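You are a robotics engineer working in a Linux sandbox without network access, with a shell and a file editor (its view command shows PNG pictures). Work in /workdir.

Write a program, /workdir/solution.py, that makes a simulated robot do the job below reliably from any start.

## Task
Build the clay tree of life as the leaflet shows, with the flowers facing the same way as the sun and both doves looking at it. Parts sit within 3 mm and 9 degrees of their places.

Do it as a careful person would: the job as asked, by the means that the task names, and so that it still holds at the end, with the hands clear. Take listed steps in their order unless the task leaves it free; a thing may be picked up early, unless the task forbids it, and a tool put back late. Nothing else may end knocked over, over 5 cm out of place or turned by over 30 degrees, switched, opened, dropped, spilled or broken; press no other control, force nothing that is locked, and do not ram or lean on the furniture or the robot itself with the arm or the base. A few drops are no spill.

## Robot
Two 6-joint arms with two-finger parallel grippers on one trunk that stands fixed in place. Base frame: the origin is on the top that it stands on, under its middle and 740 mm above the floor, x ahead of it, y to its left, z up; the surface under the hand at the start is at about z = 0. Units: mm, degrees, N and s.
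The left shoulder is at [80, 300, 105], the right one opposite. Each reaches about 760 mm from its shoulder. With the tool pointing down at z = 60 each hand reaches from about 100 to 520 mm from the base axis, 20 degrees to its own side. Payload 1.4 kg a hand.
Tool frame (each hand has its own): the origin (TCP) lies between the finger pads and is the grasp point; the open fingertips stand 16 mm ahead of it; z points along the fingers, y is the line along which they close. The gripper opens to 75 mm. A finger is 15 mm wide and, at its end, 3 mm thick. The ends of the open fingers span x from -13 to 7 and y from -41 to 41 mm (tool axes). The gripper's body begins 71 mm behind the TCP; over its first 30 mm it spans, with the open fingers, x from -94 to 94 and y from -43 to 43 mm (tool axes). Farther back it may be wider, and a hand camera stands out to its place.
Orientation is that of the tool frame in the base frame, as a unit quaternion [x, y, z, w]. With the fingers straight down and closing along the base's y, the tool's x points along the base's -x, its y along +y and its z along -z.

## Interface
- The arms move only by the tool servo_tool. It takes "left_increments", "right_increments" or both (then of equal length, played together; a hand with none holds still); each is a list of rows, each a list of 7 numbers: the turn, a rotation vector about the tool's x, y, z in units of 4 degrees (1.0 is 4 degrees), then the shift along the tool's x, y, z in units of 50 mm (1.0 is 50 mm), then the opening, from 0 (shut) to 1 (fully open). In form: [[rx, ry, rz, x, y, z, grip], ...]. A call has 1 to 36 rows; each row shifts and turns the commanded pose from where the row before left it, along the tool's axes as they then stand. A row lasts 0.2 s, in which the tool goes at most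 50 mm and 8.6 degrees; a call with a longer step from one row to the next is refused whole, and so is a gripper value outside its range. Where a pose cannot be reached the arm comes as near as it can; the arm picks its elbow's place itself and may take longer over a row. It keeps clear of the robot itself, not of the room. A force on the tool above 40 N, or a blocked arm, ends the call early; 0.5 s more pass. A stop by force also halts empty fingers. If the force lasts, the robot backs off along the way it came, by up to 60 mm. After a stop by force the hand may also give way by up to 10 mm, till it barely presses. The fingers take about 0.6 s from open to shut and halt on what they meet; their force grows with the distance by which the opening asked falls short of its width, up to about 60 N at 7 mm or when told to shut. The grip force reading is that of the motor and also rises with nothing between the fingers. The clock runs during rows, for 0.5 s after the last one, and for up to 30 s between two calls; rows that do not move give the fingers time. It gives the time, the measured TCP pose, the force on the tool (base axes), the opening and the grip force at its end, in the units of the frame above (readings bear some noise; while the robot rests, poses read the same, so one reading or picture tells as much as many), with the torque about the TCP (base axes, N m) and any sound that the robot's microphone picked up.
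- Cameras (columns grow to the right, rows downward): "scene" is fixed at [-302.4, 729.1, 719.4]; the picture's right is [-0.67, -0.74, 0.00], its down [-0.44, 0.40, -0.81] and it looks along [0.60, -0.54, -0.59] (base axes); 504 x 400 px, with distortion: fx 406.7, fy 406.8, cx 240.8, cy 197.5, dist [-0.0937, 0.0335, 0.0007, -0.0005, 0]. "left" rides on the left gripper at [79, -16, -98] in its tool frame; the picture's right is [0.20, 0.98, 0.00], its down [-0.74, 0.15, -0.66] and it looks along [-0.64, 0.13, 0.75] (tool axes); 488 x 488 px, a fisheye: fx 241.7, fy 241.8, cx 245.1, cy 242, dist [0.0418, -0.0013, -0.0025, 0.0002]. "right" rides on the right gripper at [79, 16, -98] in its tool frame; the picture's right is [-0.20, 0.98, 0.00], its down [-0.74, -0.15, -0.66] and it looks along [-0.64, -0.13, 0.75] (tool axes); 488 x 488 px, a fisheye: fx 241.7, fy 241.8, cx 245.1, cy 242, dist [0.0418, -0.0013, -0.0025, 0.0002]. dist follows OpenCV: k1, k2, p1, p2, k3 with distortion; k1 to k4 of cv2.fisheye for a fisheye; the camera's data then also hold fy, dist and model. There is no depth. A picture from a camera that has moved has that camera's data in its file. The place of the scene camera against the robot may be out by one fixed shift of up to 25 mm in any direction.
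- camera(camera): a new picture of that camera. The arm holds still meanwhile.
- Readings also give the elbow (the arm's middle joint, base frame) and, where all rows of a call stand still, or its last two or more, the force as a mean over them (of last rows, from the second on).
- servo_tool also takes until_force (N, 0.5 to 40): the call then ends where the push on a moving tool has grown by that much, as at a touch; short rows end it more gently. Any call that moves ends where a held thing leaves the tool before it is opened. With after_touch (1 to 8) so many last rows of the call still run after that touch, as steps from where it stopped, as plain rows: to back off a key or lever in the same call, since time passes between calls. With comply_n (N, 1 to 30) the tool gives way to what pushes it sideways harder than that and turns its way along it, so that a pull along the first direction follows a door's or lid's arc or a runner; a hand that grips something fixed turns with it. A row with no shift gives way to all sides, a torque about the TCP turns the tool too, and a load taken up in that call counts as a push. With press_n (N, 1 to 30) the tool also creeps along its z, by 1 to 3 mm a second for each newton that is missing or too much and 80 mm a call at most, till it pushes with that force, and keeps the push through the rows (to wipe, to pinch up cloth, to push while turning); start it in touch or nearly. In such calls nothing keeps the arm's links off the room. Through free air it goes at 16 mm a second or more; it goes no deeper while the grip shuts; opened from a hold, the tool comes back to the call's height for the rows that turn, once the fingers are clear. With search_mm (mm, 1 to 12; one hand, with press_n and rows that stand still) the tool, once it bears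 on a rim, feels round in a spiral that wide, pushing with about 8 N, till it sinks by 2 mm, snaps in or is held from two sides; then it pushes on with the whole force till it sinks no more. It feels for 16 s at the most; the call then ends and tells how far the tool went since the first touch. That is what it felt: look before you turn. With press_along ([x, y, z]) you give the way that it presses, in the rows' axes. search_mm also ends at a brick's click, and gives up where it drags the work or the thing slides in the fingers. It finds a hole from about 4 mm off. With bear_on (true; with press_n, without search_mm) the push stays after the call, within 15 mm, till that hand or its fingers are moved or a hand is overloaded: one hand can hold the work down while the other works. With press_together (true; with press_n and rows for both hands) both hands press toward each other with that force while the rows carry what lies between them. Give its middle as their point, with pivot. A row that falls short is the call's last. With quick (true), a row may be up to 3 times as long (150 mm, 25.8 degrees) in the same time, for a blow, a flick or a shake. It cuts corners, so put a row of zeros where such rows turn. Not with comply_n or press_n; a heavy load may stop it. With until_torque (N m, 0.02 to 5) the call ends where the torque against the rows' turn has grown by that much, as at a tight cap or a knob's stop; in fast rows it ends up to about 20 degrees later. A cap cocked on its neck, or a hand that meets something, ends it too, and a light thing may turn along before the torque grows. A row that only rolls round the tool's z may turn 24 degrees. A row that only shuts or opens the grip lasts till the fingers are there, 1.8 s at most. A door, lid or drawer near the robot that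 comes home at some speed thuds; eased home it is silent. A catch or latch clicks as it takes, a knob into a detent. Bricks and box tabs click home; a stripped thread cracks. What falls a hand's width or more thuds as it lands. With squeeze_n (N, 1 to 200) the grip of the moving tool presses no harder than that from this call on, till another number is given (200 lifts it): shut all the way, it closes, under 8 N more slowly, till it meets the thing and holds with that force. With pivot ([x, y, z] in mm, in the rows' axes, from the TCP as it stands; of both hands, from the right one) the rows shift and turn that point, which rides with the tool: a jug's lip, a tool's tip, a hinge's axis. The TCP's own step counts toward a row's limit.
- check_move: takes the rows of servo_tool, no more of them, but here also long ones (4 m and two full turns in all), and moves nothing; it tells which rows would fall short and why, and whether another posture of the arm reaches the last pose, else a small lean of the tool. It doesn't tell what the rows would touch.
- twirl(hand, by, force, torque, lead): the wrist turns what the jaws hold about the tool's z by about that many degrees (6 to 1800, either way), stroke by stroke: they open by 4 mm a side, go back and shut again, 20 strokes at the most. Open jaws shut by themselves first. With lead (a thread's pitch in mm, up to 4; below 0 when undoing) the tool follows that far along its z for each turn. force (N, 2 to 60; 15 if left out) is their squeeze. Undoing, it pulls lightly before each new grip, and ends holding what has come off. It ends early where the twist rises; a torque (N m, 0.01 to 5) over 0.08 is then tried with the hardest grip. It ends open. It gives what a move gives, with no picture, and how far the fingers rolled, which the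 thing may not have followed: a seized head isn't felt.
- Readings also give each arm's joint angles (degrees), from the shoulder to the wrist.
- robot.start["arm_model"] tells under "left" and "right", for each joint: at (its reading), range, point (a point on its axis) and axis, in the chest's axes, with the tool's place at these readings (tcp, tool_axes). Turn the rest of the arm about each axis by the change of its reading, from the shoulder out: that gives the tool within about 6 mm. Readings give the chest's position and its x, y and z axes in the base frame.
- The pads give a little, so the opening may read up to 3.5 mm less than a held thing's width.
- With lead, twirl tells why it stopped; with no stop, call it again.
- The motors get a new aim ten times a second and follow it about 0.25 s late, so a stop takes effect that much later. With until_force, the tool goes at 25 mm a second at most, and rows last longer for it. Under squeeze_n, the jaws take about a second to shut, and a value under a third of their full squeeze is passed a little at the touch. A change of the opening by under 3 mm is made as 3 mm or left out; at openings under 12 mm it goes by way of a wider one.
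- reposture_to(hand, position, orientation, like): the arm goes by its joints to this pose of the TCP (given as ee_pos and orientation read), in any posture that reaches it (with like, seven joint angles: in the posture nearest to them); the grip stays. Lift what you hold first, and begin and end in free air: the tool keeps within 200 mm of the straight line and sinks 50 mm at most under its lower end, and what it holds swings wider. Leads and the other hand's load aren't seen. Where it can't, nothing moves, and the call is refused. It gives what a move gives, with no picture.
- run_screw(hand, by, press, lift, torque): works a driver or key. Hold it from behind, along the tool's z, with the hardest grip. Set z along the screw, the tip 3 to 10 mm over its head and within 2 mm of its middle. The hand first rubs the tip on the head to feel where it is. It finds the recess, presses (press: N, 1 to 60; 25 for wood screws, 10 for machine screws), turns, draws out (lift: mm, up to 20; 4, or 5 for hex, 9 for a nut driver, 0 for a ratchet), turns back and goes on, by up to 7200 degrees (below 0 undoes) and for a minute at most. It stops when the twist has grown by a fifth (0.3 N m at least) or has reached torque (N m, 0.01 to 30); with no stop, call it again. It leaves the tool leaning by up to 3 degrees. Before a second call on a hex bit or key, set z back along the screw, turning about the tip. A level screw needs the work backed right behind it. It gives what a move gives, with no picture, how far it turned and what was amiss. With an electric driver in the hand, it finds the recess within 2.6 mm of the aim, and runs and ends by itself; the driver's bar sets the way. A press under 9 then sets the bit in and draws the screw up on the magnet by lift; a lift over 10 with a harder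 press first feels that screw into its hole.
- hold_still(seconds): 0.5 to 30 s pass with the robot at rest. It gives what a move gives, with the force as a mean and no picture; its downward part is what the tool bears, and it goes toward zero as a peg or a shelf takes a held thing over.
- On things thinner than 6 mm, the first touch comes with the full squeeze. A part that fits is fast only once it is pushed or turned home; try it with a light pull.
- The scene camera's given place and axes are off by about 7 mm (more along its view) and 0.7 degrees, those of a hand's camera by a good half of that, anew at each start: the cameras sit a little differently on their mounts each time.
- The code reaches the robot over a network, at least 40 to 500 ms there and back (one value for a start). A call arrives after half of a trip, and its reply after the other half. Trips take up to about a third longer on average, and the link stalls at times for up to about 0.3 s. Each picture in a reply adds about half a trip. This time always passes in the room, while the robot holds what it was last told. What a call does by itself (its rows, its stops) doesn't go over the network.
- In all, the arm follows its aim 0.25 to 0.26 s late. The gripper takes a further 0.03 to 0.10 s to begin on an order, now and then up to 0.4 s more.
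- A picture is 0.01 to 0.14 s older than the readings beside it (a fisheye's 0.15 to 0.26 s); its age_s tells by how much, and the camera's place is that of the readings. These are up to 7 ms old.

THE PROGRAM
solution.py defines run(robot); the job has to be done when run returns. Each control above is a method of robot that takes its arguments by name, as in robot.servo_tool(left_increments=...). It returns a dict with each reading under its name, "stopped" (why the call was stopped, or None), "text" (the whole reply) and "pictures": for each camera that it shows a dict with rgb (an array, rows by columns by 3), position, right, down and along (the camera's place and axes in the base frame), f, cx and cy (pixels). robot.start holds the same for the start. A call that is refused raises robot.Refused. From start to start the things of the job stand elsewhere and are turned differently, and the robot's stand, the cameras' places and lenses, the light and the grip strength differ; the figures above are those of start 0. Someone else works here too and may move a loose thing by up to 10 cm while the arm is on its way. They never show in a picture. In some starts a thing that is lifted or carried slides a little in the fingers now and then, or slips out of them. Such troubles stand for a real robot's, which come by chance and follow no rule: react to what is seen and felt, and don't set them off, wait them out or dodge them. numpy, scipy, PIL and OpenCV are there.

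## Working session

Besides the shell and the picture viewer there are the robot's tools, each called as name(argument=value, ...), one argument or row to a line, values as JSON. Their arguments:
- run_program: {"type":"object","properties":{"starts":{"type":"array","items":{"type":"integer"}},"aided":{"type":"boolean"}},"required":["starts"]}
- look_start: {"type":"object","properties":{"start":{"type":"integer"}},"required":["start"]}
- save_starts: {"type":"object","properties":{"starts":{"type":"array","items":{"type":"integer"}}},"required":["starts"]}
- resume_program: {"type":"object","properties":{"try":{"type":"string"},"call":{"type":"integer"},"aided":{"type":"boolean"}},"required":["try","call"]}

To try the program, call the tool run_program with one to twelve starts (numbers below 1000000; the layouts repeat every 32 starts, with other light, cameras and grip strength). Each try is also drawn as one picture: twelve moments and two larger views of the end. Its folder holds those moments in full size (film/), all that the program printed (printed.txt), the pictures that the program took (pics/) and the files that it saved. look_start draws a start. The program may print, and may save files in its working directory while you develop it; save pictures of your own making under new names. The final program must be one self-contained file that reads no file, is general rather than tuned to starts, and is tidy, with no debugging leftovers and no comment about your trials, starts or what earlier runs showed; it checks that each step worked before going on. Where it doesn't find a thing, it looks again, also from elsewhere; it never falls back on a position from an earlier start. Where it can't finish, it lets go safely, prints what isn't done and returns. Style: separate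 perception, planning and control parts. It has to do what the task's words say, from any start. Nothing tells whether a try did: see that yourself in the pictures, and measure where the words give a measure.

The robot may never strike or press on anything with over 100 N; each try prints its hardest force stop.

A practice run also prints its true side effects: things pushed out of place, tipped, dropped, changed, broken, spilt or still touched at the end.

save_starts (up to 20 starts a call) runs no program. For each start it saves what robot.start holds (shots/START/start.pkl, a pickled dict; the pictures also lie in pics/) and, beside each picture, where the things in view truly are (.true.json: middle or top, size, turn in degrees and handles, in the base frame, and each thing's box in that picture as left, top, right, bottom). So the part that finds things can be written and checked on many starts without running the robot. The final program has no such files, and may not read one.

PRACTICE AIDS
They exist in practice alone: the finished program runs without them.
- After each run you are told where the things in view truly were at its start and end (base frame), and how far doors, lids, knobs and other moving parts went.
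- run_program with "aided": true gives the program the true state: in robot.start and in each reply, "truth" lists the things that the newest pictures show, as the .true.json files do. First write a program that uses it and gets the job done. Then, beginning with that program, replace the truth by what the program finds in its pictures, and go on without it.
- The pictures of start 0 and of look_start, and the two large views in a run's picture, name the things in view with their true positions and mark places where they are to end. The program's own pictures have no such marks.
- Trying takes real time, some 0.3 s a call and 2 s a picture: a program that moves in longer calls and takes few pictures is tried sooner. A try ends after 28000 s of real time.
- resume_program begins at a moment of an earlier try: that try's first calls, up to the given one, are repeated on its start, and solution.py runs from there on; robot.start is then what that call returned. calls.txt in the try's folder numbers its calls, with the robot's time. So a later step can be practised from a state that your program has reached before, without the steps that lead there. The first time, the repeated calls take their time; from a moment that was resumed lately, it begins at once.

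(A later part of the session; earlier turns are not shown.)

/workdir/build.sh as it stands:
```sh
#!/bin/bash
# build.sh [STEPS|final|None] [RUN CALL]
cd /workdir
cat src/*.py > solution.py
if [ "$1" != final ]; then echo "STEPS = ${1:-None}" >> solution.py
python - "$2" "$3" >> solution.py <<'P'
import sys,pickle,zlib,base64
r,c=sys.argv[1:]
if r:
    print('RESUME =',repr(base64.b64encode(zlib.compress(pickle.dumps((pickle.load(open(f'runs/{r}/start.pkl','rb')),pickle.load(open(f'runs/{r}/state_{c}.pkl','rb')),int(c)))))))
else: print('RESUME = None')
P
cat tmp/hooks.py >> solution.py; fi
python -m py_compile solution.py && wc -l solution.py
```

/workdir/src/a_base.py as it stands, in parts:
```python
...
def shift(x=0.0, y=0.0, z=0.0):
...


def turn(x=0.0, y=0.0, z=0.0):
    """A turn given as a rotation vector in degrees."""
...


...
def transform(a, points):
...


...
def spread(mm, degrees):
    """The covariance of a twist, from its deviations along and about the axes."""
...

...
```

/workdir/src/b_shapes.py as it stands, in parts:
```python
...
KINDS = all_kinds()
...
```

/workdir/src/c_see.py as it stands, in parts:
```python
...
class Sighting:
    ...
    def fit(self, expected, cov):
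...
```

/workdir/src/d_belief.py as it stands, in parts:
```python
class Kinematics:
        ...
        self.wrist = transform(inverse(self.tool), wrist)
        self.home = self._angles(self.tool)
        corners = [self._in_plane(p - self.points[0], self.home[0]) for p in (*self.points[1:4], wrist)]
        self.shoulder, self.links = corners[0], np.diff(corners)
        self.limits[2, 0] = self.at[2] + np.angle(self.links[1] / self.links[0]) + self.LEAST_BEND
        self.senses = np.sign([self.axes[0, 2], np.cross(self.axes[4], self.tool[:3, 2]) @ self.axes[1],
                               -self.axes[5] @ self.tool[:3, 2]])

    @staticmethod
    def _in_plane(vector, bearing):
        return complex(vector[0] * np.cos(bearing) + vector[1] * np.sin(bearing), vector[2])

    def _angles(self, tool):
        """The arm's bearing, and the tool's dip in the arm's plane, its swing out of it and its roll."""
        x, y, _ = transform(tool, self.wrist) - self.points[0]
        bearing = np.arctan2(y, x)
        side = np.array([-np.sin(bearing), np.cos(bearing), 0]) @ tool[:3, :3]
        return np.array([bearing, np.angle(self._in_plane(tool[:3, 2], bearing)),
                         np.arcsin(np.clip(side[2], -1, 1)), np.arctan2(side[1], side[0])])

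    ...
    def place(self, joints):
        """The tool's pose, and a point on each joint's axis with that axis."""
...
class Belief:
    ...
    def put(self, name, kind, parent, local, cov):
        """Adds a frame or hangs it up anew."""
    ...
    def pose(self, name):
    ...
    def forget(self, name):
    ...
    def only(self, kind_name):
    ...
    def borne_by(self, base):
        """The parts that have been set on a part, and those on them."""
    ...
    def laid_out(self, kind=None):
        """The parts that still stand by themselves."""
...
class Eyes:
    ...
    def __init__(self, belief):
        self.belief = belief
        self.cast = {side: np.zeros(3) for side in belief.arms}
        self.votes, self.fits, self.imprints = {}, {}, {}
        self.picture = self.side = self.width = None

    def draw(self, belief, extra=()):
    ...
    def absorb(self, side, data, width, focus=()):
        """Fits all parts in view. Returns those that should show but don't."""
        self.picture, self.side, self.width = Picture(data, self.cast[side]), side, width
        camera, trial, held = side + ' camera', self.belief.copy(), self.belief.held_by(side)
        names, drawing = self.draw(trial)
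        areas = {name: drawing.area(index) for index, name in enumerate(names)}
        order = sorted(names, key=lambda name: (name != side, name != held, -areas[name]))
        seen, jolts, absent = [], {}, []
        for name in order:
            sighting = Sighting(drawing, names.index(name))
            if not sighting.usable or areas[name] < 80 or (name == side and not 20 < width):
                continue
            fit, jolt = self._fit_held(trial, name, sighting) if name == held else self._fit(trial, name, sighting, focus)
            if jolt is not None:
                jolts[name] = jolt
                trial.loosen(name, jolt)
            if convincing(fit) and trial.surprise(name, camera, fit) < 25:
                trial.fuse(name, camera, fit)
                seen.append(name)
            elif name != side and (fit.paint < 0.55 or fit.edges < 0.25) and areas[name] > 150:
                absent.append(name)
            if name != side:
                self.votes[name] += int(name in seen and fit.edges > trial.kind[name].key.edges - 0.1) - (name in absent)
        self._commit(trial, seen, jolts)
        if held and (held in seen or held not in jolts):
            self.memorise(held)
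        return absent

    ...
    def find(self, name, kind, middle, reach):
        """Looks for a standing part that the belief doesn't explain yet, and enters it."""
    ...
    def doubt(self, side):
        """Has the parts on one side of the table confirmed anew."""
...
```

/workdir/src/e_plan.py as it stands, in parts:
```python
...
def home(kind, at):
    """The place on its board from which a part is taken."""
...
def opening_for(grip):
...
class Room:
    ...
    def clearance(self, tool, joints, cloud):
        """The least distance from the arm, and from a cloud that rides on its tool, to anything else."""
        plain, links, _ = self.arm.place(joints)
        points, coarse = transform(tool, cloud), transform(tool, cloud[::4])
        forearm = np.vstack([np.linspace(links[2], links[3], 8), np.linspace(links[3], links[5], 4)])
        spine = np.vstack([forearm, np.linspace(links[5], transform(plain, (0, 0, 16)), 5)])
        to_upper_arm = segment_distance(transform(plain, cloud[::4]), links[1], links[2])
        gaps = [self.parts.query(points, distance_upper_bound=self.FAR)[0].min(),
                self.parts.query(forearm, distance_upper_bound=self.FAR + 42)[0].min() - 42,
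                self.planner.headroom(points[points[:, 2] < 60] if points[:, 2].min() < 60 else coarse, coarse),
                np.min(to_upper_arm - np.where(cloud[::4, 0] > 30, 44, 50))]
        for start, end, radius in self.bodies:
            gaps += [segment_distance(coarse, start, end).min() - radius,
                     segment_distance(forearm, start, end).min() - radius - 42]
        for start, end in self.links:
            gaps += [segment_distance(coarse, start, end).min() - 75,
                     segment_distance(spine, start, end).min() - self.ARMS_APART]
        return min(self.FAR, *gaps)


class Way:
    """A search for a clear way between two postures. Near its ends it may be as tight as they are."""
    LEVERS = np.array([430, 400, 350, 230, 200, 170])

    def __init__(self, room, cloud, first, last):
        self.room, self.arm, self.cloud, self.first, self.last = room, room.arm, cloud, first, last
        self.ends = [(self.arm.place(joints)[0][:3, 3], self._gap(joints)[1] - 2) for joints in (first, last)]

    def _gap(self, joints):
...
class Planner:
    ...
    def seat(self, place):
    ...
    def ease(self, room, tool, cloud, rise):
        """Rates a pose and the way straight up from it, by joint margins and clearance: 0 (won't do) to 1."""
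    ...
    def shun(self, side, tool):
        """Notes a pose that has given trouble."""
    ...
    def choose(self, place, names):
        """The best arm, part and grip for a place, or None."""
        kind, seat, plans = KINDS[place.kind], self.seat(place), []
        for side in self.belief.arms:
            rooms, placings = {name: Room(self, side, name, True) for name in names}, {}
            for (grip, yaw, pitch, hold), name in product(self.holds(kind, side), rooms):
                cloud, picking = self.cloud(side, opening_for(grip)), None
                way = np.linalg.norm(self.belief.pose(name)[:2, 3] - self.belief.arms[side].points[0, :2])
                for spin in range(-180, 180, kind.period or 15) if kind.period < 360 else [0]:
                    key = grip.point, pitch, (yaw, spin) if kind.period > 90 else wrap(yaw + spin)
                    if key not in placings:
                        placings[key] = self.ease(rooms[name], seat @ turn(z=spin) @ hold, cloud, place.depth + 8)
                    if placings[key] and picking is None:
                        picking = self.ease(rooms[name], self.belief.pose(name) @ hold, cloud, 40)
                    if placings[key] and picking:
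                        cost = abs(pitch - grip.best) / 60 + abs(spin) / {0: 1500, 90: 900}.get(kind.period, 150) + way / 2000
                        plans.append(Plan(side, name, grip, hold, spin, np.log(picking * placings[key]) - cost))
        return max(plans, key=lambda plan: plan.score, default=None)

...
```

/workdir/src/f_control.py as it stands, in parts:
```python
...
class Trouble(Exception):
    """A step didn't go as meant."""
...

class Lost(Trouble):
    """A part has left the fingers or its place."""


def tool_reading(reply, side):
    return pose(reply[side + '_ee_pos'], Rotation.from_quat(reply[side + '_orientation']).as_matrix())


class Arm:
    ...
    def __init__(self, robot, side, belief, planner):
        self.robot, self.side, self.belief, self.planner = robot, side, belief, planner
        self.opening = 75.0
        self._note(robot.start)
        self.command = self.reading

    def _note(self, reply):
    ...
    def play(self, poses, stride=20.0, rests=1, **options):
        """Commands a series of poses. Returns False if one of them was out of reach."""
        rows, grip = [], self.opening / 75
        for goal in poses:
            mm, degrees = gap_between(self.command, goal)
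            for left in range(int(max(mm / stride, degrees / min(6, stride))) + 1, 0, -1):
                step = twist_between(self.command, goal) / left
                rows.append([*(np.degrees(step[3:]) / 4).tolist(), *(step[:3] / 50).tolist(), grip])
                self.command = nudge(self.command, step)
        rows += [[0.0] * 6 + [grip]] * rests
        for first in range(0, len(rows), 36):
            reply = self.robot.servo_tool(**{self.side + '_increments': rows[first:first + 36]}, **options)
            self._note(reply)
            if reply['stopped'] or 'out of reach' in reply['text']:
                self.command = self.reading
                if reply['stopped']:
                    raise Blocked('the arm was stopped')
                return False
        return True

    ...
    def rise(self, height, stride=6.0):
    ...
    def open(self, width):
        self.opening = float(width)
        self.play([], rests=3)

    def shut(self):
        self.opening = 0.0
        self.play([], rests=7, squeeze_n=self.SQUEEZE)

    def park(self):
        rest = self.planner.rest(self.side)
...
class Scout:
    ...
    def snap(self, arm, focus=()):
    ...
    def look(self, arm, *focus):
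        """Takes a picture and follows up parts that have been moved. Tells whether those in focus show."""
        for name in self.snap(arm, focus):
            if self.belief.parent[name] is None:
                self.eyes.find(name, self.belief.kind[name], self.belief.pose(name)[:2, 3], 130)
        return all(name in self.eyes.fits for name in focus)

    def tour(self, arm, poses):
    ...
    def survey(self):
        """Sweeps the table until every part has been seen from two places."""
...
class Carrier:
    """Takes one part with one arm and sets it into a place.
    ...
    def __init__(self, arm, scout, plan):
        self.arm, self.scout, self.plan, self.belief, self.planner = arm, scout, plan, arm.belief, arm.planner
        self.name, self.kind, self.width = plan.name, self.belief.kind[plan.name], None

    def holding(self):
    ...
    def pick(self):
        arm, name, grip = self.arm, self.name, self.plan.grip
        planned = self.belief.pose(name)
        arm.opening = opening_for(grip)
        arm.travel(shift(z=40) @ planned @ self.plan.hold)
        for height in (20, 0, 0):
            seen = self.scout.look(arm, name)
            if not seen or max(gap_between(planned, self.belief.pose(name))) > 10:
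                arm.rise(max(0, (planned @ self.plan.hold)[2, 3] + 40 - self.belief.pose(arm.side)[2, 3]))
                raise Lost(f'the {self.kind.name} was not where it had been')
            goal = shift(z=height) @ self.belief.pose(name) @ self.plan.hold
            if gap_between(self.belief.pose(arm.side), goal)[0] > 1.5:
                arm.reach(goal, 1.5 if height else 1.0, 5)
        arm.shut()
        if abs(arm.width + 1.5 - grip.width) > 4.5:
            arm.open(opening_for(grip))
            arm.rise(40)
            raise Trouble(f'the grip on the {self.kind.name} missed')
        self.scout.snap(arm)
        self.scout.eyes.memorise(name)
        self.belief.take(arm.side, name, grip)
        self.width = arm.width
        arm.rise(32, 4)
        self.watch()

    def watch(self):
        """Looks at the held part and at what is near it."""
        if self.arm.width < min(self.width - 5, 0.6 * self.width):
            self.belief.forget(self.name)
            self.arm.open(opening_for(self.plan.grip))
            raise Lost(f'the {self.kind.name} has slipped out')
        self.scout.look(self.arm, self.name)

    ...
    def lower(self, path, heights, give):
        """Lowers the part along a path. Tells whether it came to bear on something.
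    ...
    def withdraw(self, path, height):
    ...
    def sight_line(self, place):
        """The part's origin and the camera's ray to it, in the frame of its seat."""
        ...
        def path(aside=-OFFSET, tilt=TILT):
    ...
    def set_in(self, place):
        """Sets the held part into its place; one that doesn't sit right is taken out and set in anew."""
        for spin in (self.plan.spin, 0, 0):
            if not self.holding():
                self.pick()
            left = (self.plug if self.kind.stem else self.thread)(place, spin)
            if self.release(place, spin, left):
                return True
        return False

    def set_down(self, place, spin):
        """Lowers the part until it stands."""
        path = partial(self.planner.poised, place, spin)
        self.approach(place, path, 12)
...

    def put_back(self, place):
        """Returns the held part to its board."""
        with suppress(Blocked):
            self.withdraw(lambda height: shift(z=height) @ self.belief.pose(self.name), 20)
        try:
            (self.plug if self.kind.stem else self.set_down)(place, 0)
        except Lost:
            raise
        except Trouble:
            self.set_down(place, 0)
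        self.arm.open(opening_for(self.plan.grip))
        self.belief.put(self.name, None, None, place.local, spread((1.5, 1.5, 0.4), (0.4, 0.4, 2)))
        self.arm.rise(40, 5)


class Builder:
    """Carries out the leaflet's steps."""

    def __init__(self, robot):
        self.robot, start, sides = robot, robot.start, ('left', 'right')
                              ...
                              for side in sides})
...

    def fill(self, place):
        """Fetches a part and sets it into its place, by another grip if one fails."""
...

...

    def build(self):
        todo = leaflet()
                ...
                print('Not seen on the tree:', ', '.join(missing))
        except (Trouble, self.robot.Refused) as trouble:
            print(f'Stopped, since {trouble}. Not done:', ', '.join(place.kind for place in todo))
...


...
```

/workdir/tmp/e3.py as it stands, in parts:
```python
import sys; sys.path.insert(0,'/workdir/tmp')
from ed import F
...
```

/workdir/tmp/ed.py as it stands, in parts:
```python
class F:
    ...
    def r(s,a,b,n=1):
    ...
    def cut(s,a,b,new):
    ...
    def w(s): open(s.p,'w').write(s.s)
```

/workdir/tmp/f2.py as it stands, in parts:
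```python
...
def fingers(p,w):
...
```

View /workdir/runs/023_start36/looks/149.jpg

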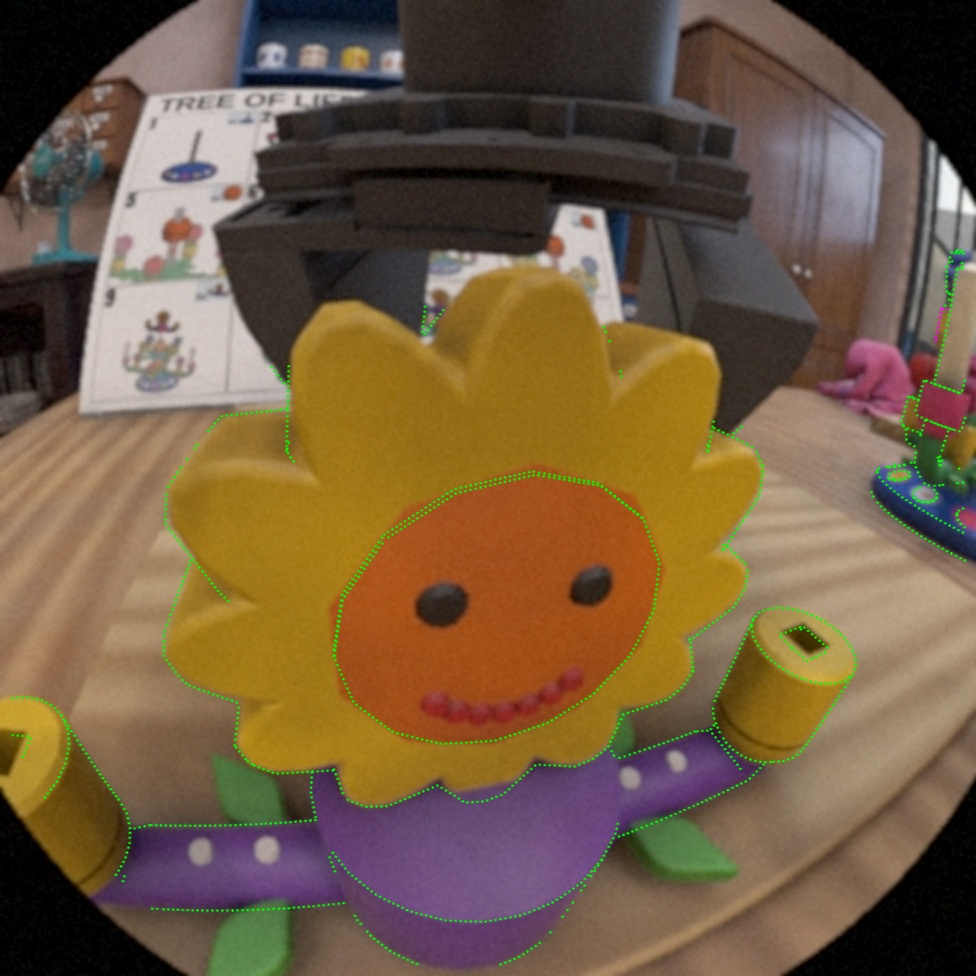

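```bash
cd /workdir && cp -r src tmp/src_023 && cat tmp/ed.py && cat > tmp/e1.py <<'EOF'
import sys; sys.path.insert(0,'/workdir/tmp')
from ed import F
f=F('/workdir/src/f_control.py')
f.r('''class Lost(Trouble):
    """A part has left the fingers or its place."""
''','''class Lost(Trouble):
    """A part is not where it was taken to be."""


class Slipped(Exception):
    """The held part has left the fingers."""
''')
f.r('''        self.opening = 75.0
        self._note(robot.start)''','''        self.opening, self.gripped = 75.0, 0.0
        self._note(robot.start)''')
f.r('''            self._note(reply)
            if reply['stopped'] or''','''            self._note(self.robot.hold_still(seconds=1) if reply['stopped'] else reply)
            if self.width < min(self.gripped - 5, 0.6 * self.gripped):
                self.command, self.gripped = self.reading, 0.0
                raise Slipped('a part has slipped out of the fingers')
            if reply['stopped'] or''')
f.r('''        self.opening = float(width)
''','''        self.opening, self.gripped = float(width), 0.0
''')
f.r('''        self.play([], rests=7, squeeze_n=self.SQUEEZE)
''','''        self.play([], rests=7, squeeze_n=self.SQUEEZE)
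        self.gripped = self.width
''')
f.r('''        """Takes a picture and follows up parts that have been moved. Tells whether those in focus show."""
        for name in self.snap(arm, focus):
            if self.belief.parent[name] is None:
                self.eyes.find(name, self.belief.kind[name], self.belief.pose(name)[:2, 3], 130)
        return all(name in self.eyes.fits for name in focus)
''','''        """Takes a picture and follows up parts that have been moved. Tells whether those in focus show."""
        for name in self.snap(arm, focus):
            if self.belief.parent[name] is None:
                self.eyes.find(name, self.belief.kind[name], self.belief.pose(name)[:2, 3], 130)
        return all(name in self.eyes.fits for name in focus)
''')
f.r("self.name, self.kind, self.width = plan.name, self.belief.kind[plan.name], None","self.name, self.kind = plan.name, self.belief.kind[plan.name]")
f.r('''            seen = self.scout.look(arm, name)
            if not seen or max''','''            seen = self.scout.look(arm, name) or (not height and name in self.scout.eyes.hidden)
            if not seen or max''')
f.r('''        self.width = arm.width
        arm.rise(32, 4)''','''        arm.rise(32, 4)''')
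f.r('''        if self.arm.width < min(self.width - 5, 0.6 * self.width):
            self.belief.forget(self.name)
            self.arm.open(opening_for(self.plan.grip))
            raise Lost(f'the {self.kind.name} has slipped out')
''','')
f.r('''            left = (self.plug if self.kind.stem else self.thread)(place, spin)
            if self.release''','''            try:
                left = (self.plug if self.kind.stem else self.thread)(place, spin)
            except Slipped:
                x, y, left = self.sight_line(place)[0]
                if np.hypot(x, y) > 6 or left > place.depth + 6:
                    raise
                left = 3
            if self.release''')
f.cut('''    def put_back(self, place):''','''class Builder:''','''    def lay_down(self, *_):
        """Lowers the part where it is, until it rests on something."""
        self.lower(self.plumb(), np.arange(-1, -self.belief.pose(self.name)[2, 3] - 20, -2), 2.0)

    def plumb(self):
        """The path straight up and down from where the part is."""
        start = self.belief.pose(self.name)
        return lambda height: shift(z=height) @ start

    def put_back(self, place):
        """Returns the held part to its board, or else lays it down."""
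        with suppress(Blocked):
            self.withdraw(self.plumb(), 20)
        for way in [self.plug] * bool(self.kind.stem) + [self.set_down, self.lay_down]:
            with suppress(Trouble):
                way(place, 0)
                break
        self.arm.open(opening_for(self.plan.grip))
        self.belief.put(self.name, None, None, place.local, spread((1.5, 1.5, 0.4), (0.4, 0.4, 2)))
        self.arm.rise(40, 5)


''')
f.cut('''    def fill(self, place):''','''    def build(self):''','''    def prepare(self, place):
        """Picks the arm, part and grip for a place, and has the other arm make way."""
        kind = KINDS[place.kind]
        plan = self.planner.choose(place, self.belief.laid_out(kind))
        if plan is None:
            self.scout.survey()
            plan = self.planner.choose(place, self.belief.laid_out(kind))
        if plan is None:
            raise Trouble(f'no {kind.name} was found that can be brought to its place')
        self.busy = self.arms[plan.side]
        for arm in self.arms.values():
            if arm is not self.busy:
                arm.park()
        return Carrier(self.busy, self.scout, plan)

    def fill(self, place):
        """Fetches a part and sets it into its place, by another grip if one fails."""
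        for _ in range(6):
            carrier = self.prepare(place)
            try:
                if self.attempt(carrier, place):
                    return
            except Slipped:
                self.belief.forget(carrier.name)
                self.scout.eyes.fallen.add(carrier.kind)
                self.busy.rise(40)
                self.scout.survey()
        raise Trouble(f'all tries with the {place.kind} failed')

    def attempt(self, carrier, place):
        """One go at filling a place. If it fails, the hand is freed and made ready for another."""
        plan, origin = carrier.plan, self.belief.pose(carrier.name)
        try:
            carrier.pick()
            sits_right = carrier.set_in(place)
        except Trouble as trouble:
            if carrier.holding():
                self.planner.shun(plan.side, self.planner.seat(place) @ turn(z=plan.spin) @ plan.hold)
                carrier.put_back(home(carrier.kind, origin))
                return False
            self.planner.shun(plan.side, origin @ plan.hold)
            if plan.name not in self.belief.borne_by(self.belief.only('foot')):
                if isinstance(trouble, Lost):
                    self.scout.eyes.doubt('left' if origin[1, 3] > 0 else 'right')
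                    self.scout.survey()
                return False
            sits_right = False
        if not sits_right:
            print(f'The {place.kind} may not sit quite right.')
        return True

''')
f.r("except (Trouble, self.robot.Refused) as trouble:","except (Trouble, Slipped, self.robot.Refused) as trouble:")
f.w()

f=F('/workdir/src/d_belief.py')
f.r("        self.votes, self.fits, self.imprints = {}, {}, {}\n","        self.votes, self.fits, self.imprints = {}, {}, {}\n        self.hidden, self.fallen = [], set()\n")
f.r('''        seen, jolts, absent = [], {}, []
        for name in order:''','''        seen, jolts, absent, self.hidden = [], {}, [], []
        for name in order:''')
f.r('''(name == side and not 20 < width):
                continue''','''(name == side and not 20 < width):
                self.hidden.append(name)
                continue''')
f.r('''    @staticmethod
    def unplaced(kind):
        return spread((30, 30, 0.4), (0.4, 0.4, 15 if kind.period > 90 or kind.name == 'foot' else 0.1))
''','''    def unplaced(self, kind):
        """The covariance of a find before its fit. A part that has fallen may stand off its board, or askew."""
        height, tilt = (7, 5) if kind in self.fallen else (0.4, 0.4)
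        return spread((30, 30, height), (tilt, tilt, 15 if kind.period > 90 or kind.name == 'foot' else 0.1))
''')
f.w()

f=F('/workdir/src/e_plan.py')
f.r('''class Way:''','''    def in_sight(self, tool, point):
        """Whether the hand's camera would see a point past the other parts."""
        eye = (tool @ self.belief.local[self.side + ' camera'])[:3, 3]
        return self.parts.query(np.linspace(eye, point, 24), distance_upper_bound=6)[0].min() > 5


class Way:''')
f.r("        return min(self.FAR, *gaps)\n\n\n    def in_sight","        return min(self.FAR, *gaps)\n\n    def in_sight")
f.r('''                        picking = self.ease(rooms[name], self.belief.pose(name) @ hold, cloud, 40)
''','''                        at = self.belief.pose(name)
                        picking = (self.ease(rooms[name], at @ hold, cloud, 40)
                                   * (1 if rooms[name].in_sight(at @ hold, transform(at, grip.point)) else 0.5))
''')
f.w()
EOF
python tmp/e1.py && ./build.sh None 023_start36 609
```

```text
class F:
    def __init__(s,p): s.p='/workdir/src/'+p if '/' not in p else '/workdir/'+p; s.s=open(s.p).read()
    def r(s,a,b,n=1):
        assert s.s.count(a)>=1,('missing',a)
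        assert n==0 or s.s.count(a)==n,('count',s.s.count(a),a)
        s.s=s.s.replace(a,b); return s
    def cut(s,a,b,new):
        i=s.s.index(a); j=s.s.index(b,i+1) if b else len(s.s); s.s=s.s[:i]+new+s.s[j:]; return s
    def w(s): open(s.p,'w').write(s.s)Traceback (most recent call last):
  File "/workdir/tmp/e1.py", line 3, in <module>
    f=F('/workdir/src/f_control.py')
  File "/workdir/tmp/ed.py", line 2, in __init__
    def __init__(s,p): s.p='/workdir/src/'+p if '/' not in p else '/workdir/'+p; s.s=open(s.p).read()
                                                                                     ~~~~^^^^^
FileNotFoundError: [Errno 2] No such file or directory: '/workdir//workdir/src/f_control.py'
```

```bash
cd /workdir && sed -i "s#F('/workdir/src/#F('#; s#fallen.add(carrier.kind)#fallen.add(place.kind)#; s#if kind in self.fallen#if kind.name in self.fallen#" tmp/e1.py && python tmp/e1.py && ./build.sh None 023_start36 609
```

```text
2234 solution.py
```

resume_program(
  try="023_start36",
  call=609,
)

```text
start 36: the program ran to its end; ended at 1754 s after 186 calls; force stops 0; side effects: none; picture: runs/024_start36/film.png
truly, at the start (base frame, mm): green bough middle [359.0, 371.0, 32.0], turned -91.0 degrees; teal bough middle [218.0, 302.0, 26.0], turned -91.0 degrees; sun crown middle [164.0, 445.0, 48.0], turned -91.0 degrees; orange bead middle [240.0, 487.0, 25.0], turned -91.0 degrees; orange bead middle [239.0, 415.0, 25.0], turned -91.0 degrees; candle middle [396.0, -156.0, 44.0], turned -87.0 degrees; candle middle [402.0, -300.0, 44.0], turned -87.0 degrees; pink flower middle [340.0, -303.0, 34.0], turned -87.0 degrees; pink flower middle [210.0, -165.0, 34.0], turned -87.0 degrees; red clay apple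 middle [334.0, -159.0, 31.0], turned -87.0 degrees; red clay apple middle [216.0, -308.0, 31.0], turned -87.0 degrees; yellow flower middle [275.0, -234.0, 34.0], turned -87.0 degrees; yellow flower middle [272.0, -162.0, 34.0], turned -87.0 degrees; blue flower middle [213.0, -236.0, 34.0], turned -87.0 degrees; blue flower middle [337.0, -231.0, 34.0], turned -87.0 degrees; white dove middle [399.0, -228.0, 32.0], turned -87.0 degrees
truly, at the end (base frame, mm): green bough middle [220.0, 90.0, 57.0], turned -90.0 degrees; teal bough middle [220.0, 90.0, 109.0], turned -90.0 degrees; sun crown middle [220.0, 91.0, 189.0], turned -90.0 degrees; orange bead middle [221.0, 90.0, 76.0], turned -31.0 degrees; orange bead middle [220.0, 91.0, 134.0], turned -77.0 degrees; candle middle [219.0, -32.0, 106.0], turned -88.0 degrees; candle middle [221.0, 213.0, 106.0], turned -84.0 degrees; pink flower middle [220.0, 11.0, 79.0], turned -90.0 degrees; pink flower middle [220.0, 171.0, 79.0], turned -90.0 degrees; red clay apple middle [282.0, 90.0, 76.0], turned -90.0 degrees; red clay apple middle [158.0, 91.0, 76.0], turned 0.0 degrees; yellow flower middle [190.0, 143.0, 137.0], turned -91.0 degrees; yellow flower middle [189.0, 38.0, 137.0], turned -90.0 degrees; blue flower middle [251.0, 142.0, 137.0], turned -91.0 degrees; blue flower middle [251.0, 38.0, 137.0], turned -90.0 degrees; white dove middle [220.0, 145.0, 193.0], turned -90.0 degrees
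calls 795 looks 47 real 353 cpu 63
```

```bash
cd /workdir && ./build.sh "[8,9]" 023_start28 399
```

```text
2234 solution.py
```

resume_program(
  try="023_start28",
  call=399,
)

```text
start 28: the program ran to its end; ended at 1158 s after 125 calls; force stops 0; side effects: none; picture: runs/025_start28/film.png
truly, at the start (base frame, mm): green bough middle [349.0, 376.0, 32.0], turned -89.0 degrees; teal bough middle [211.0, 304.0, 26.0], turned -89.0 degrees; sun crown middle [153.0, 445.0, 48.0], turned -89.0 degrees; orange bead middle [227.0, 489.0, 25.0], turned -89.0 degrees; orange bead middle [228.0, 417.0, 25.0], turned -89.0 degrees; candle middle [406.0, -190.0, 44.0], turned -93.0 degrees; candle middle [398.0, -334.0, 44.0], turned -93.0 degrees; pink flower middle [336.0, -330.0, 34.0], turned -93.0 degrees; pink flower middle [221.0, -179.0, 34.0], turned -93.0 degrees; red clay apple middle [344.0, -186.0, 31.0], turned -93.0 degrees; red clay apple middle [212.0, -323.0, 31.0], turned -93.0 degrees; yellow flower middle [278.0, -254.0, 34.0], turned -93.0 degrees; yellow flower middle [282.0, -183.0, 34.0], turned -93.0 degrees; blue flower middle [216.0, -251.0, 34.0], turned -93.0 degrees; blue flower middle [340.0, -258.0, 34.0], turned -93.0 degrees; white dove middle [402.0, -262.0, 32.0], turned -93.0 degrees
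truly, at the end (base frame, mm): green bough middle [220.0, 90.0, 57.0], turned -90.0 degrees; teal bough middle [220.0, 90.0, 109.0], turned -90.0 degrees; sun crown middle [153.0, 445.0, 48.0], turned -89.0 degrees; orange bead middle [220.0, 90.0, 76.0], turned -23.0 degrees; candle middle [219.0, -33.0, 106.0], turned -93.0 degrees; candle middle [221.0, 213.0, 106.0], turned -92.0 degrees; pink flower middle [219.0, 10.0, 79.0], turned -90.0 degrees; pink flower middle [220.0, 170.0, 79.0], turned -90.0 degrees; red clay apple middle [281.0, 90.0, 76.0], turned -90.0 degrees; red clay apple middle [158.0, 90.0, 76.0], turned 0.0 degrees; yellow flower middle [189.0, 142.0, 137.0], turned -90.0 degrees; yellow flower middle [282.0, -183.0, 34.0], turned -93.0 degrees; blue flower middle [216.0, -251.0, 34.0], turned -93.0 degrees; blue flower middle [340.0, -258.0, 34.0], turned -93.0 degrees; white dove middle [402.0, -262.0, 32.0], turned -93.0 degrees; white dove middle [274.0, -326.0, 32.0], turned -93.0 degrees
TROUBLE in pick the teal bough was not where it had been
calls 524 looks 38 real 213 cpu 39
```

```bash
cd /workdir && cut -c1-200 runs/025_start28/log.txt | head -70
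```

```text
399 look 1 l le:83/98  
399 look 2 r   
399 FILL teal bough [ 0.   0.  92.2] time 0
399 PLAN teal bough 1 left [31. 52. 27.] yaw -31 pitch 25 spin 0 score -0.11
399 pick
402    l 76 208.3,361.5,80.4 lag 1.5,-0.6,1.5 F -1,-1,0 w 34.1 
403 look 3 l tebo1:84/91 fo1:80/80  
404    l 1 210.1,359.9,62.9 lag 0.1,0.6,0.0 F 0,1,0 w 34.1 
405 look 4 l tebo1:88/95 fo1:82/78  
406    l 1 210.2,360.3,43.3 lag 0.1,0.1,-0.4 F -0,-0,1 w 34.1 
407 look 5 l tebo1:87/95 fo1:83/75  
408    l 0 210.6,359.9,42.3 lag -0.0,0.2,0.1 F -0,0,1 w 18.2 
409 look 6 l tebo1:85/94 be1:81/97 cr1:86/98 fo1:76/77 grbo1:71/85 ca1:94/100 pifl2:74/86  
410 REPLY stopped in row 10 (left hand): the held thing left the tool; the commanded pose is now the measured one ["left joints allow a turn about the tool's z of: [50.0, -210.0]", 'stopped in row 10 
411 forget teal bough 1
412    l 1 211.1,359.9,113.5 lag 0.8,0.1,1.2 F 0,-1,-2 w 0.0 
412 survey
413    l 21 341.6,299.6,216.0 lag -1.5,0.4,-0.5 F -1,0,-1 w 0.0 
414 look 7 l   
415    l 23 236.5,477.8,216.7 lag 0.4,-1.1,-1.8 F 1,1,0 w 0.0 
416 look 8 l cr1:88/95 be1:88/100  
417    l 17 273.5,356.7,214.7 lag -0.9,0.5,0.2 F 2,0,2 w 0.0 
418 look 9 l cr1:73/91 be1:84/100  
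418 found teal bough 1 [191.1 307.7   9. ] 6 0.88 0.91
419    l 25 253.7,163.2,215.6 lag 2.8,-0.7,-1.1 F -0,1,-1 w 0.0 
420 look 10 l fo1:81/78 grbo1:86/89 be2:80/98 ap2:93/98 tebo1:90/92 pifl2:58/91 ca1:96/98 ap1:90/97 ca2:86/96 pifl1:50/83  
420 green bough 1 [203.2  90.1  34.2] 2 74 on
420 bead 1 [200.2 418.6   9.1] 1 19
420 bead 2 [203.5  90.3  60.7] 62 17 on
420 crown 1 [123.5 443.5   9.1] 3 21
420 foot 1 [203.3  90.4  -0. ] 2 69
420 pink flower 1 [205.5  10.3  67.5] 2 44 on
420 yellow flower 1 [ 276.4 -179.6   22. ] -1 27
420 blue flower 1 [ 336.6 -252.6   22.1] -1 31
420 apple 1 [265.1  92.2  67.1] 2 42 on
420 dove 1 [ 273.3 -323.6   22. ] -1 19
420 dove 2 [ 398.2 -254.3   22. ] -2 27
420 candle 1 [199.5 213.3  67.7] 2 43 on
420 candle 2 [206.7 -32.9  67.6] 2 38 on
420 pink flower 2 [200.4 169.5  67.5] 3 37 on
420 blue flower 2 [ 212.8 -250.4   22.1] -1 15
420 apple 2 [141.2  88.   67.3] 2 34 on
420 yellow flower 2 [ 274.8 -251.4   22.1] -1 25
420 teal bough 1 [191.3 307.6   9.3] 6 1
420 PLAN teal bough 1 left [31. 52. 27.] yaw -31 pitch 25 spin 0 score -0.10
420 pick
421    l 33 210.1,363.3,82.4 lag 1.2,1.4,0.7 F 1,0,0 w 34.1 
422 look 11 l absent ['teal bough 1'] fo1:82/78  
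422 found teal bough 1 [250.8 298.8   9.7] 4 0.86 0.93
423    l 1 212.1,362.7,82.9 lag -1.8,0.0,0.4 F 1,0,-1 w 34.1 
423 TROUBLE in pick the teal bough was not where it had been
423 survey
424    l 23 338.9,299.7,219.3 lag 0.9,0.7,-3.4 F -2,0,-2 w 34.1 
425 look 12 l le:95/99 tebo1:92/94  
426    l 23 236.1,476.8,214.1 lag 0.7,-0.5,0.8 F 1,1,0 w 34.1 
427 look 13 l le:98/96 cr1:86/92 be1:87/100 tebo1:93/94  
428    l 17 274.1,357.8,214.9 lag -1.2,-0.5,0.1 F 1,0,1 w 34.1 
429 look 14 l le:88/98 tebo1:88/95 cr1:79/89 be1:86/100  
430    l 25 252.4,162.8,215.4 lag 3.7,-0.6,-0.8 F 0,1,-1 w 34.1 
431 look 15 l le:84/83 fo1:82/78 grbo1:81/88 tebo1:88/97 be2:78/99 ap2:91/98 pifl2:57/89 ca1:96/99 ap1:86/97 ca2:91/95 pifl1:40/82  
431 green bough 1 [203.1  90.2  34.3] 2 76 on
431 bead 1 [200.1 418.6   9.1] 1 2
431 bead 2 [203.3  90.4  60.8] 62 18 on
431 crown 1 [123.5 443.5   9.1] 3 2
431 foot 1 [203.1  90.5   0. ] 2 71
431 pink flower 1 [205.3  10.4  67.6] 2 45 on
431 yellow flower 1 [ 276.3 -179.6   22. ] -1 27
431 blue flower 1 [ 336.6 -252.6   22.1] -1 31
431 apple 1 [265.   92.3  67.1] 2 43 on
431 dove 1 [ 273.3 -323.5   22. ] -1 19
```

```bash
cd /workdir && ./build.sh None
```

```text
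2234 solution.py
```

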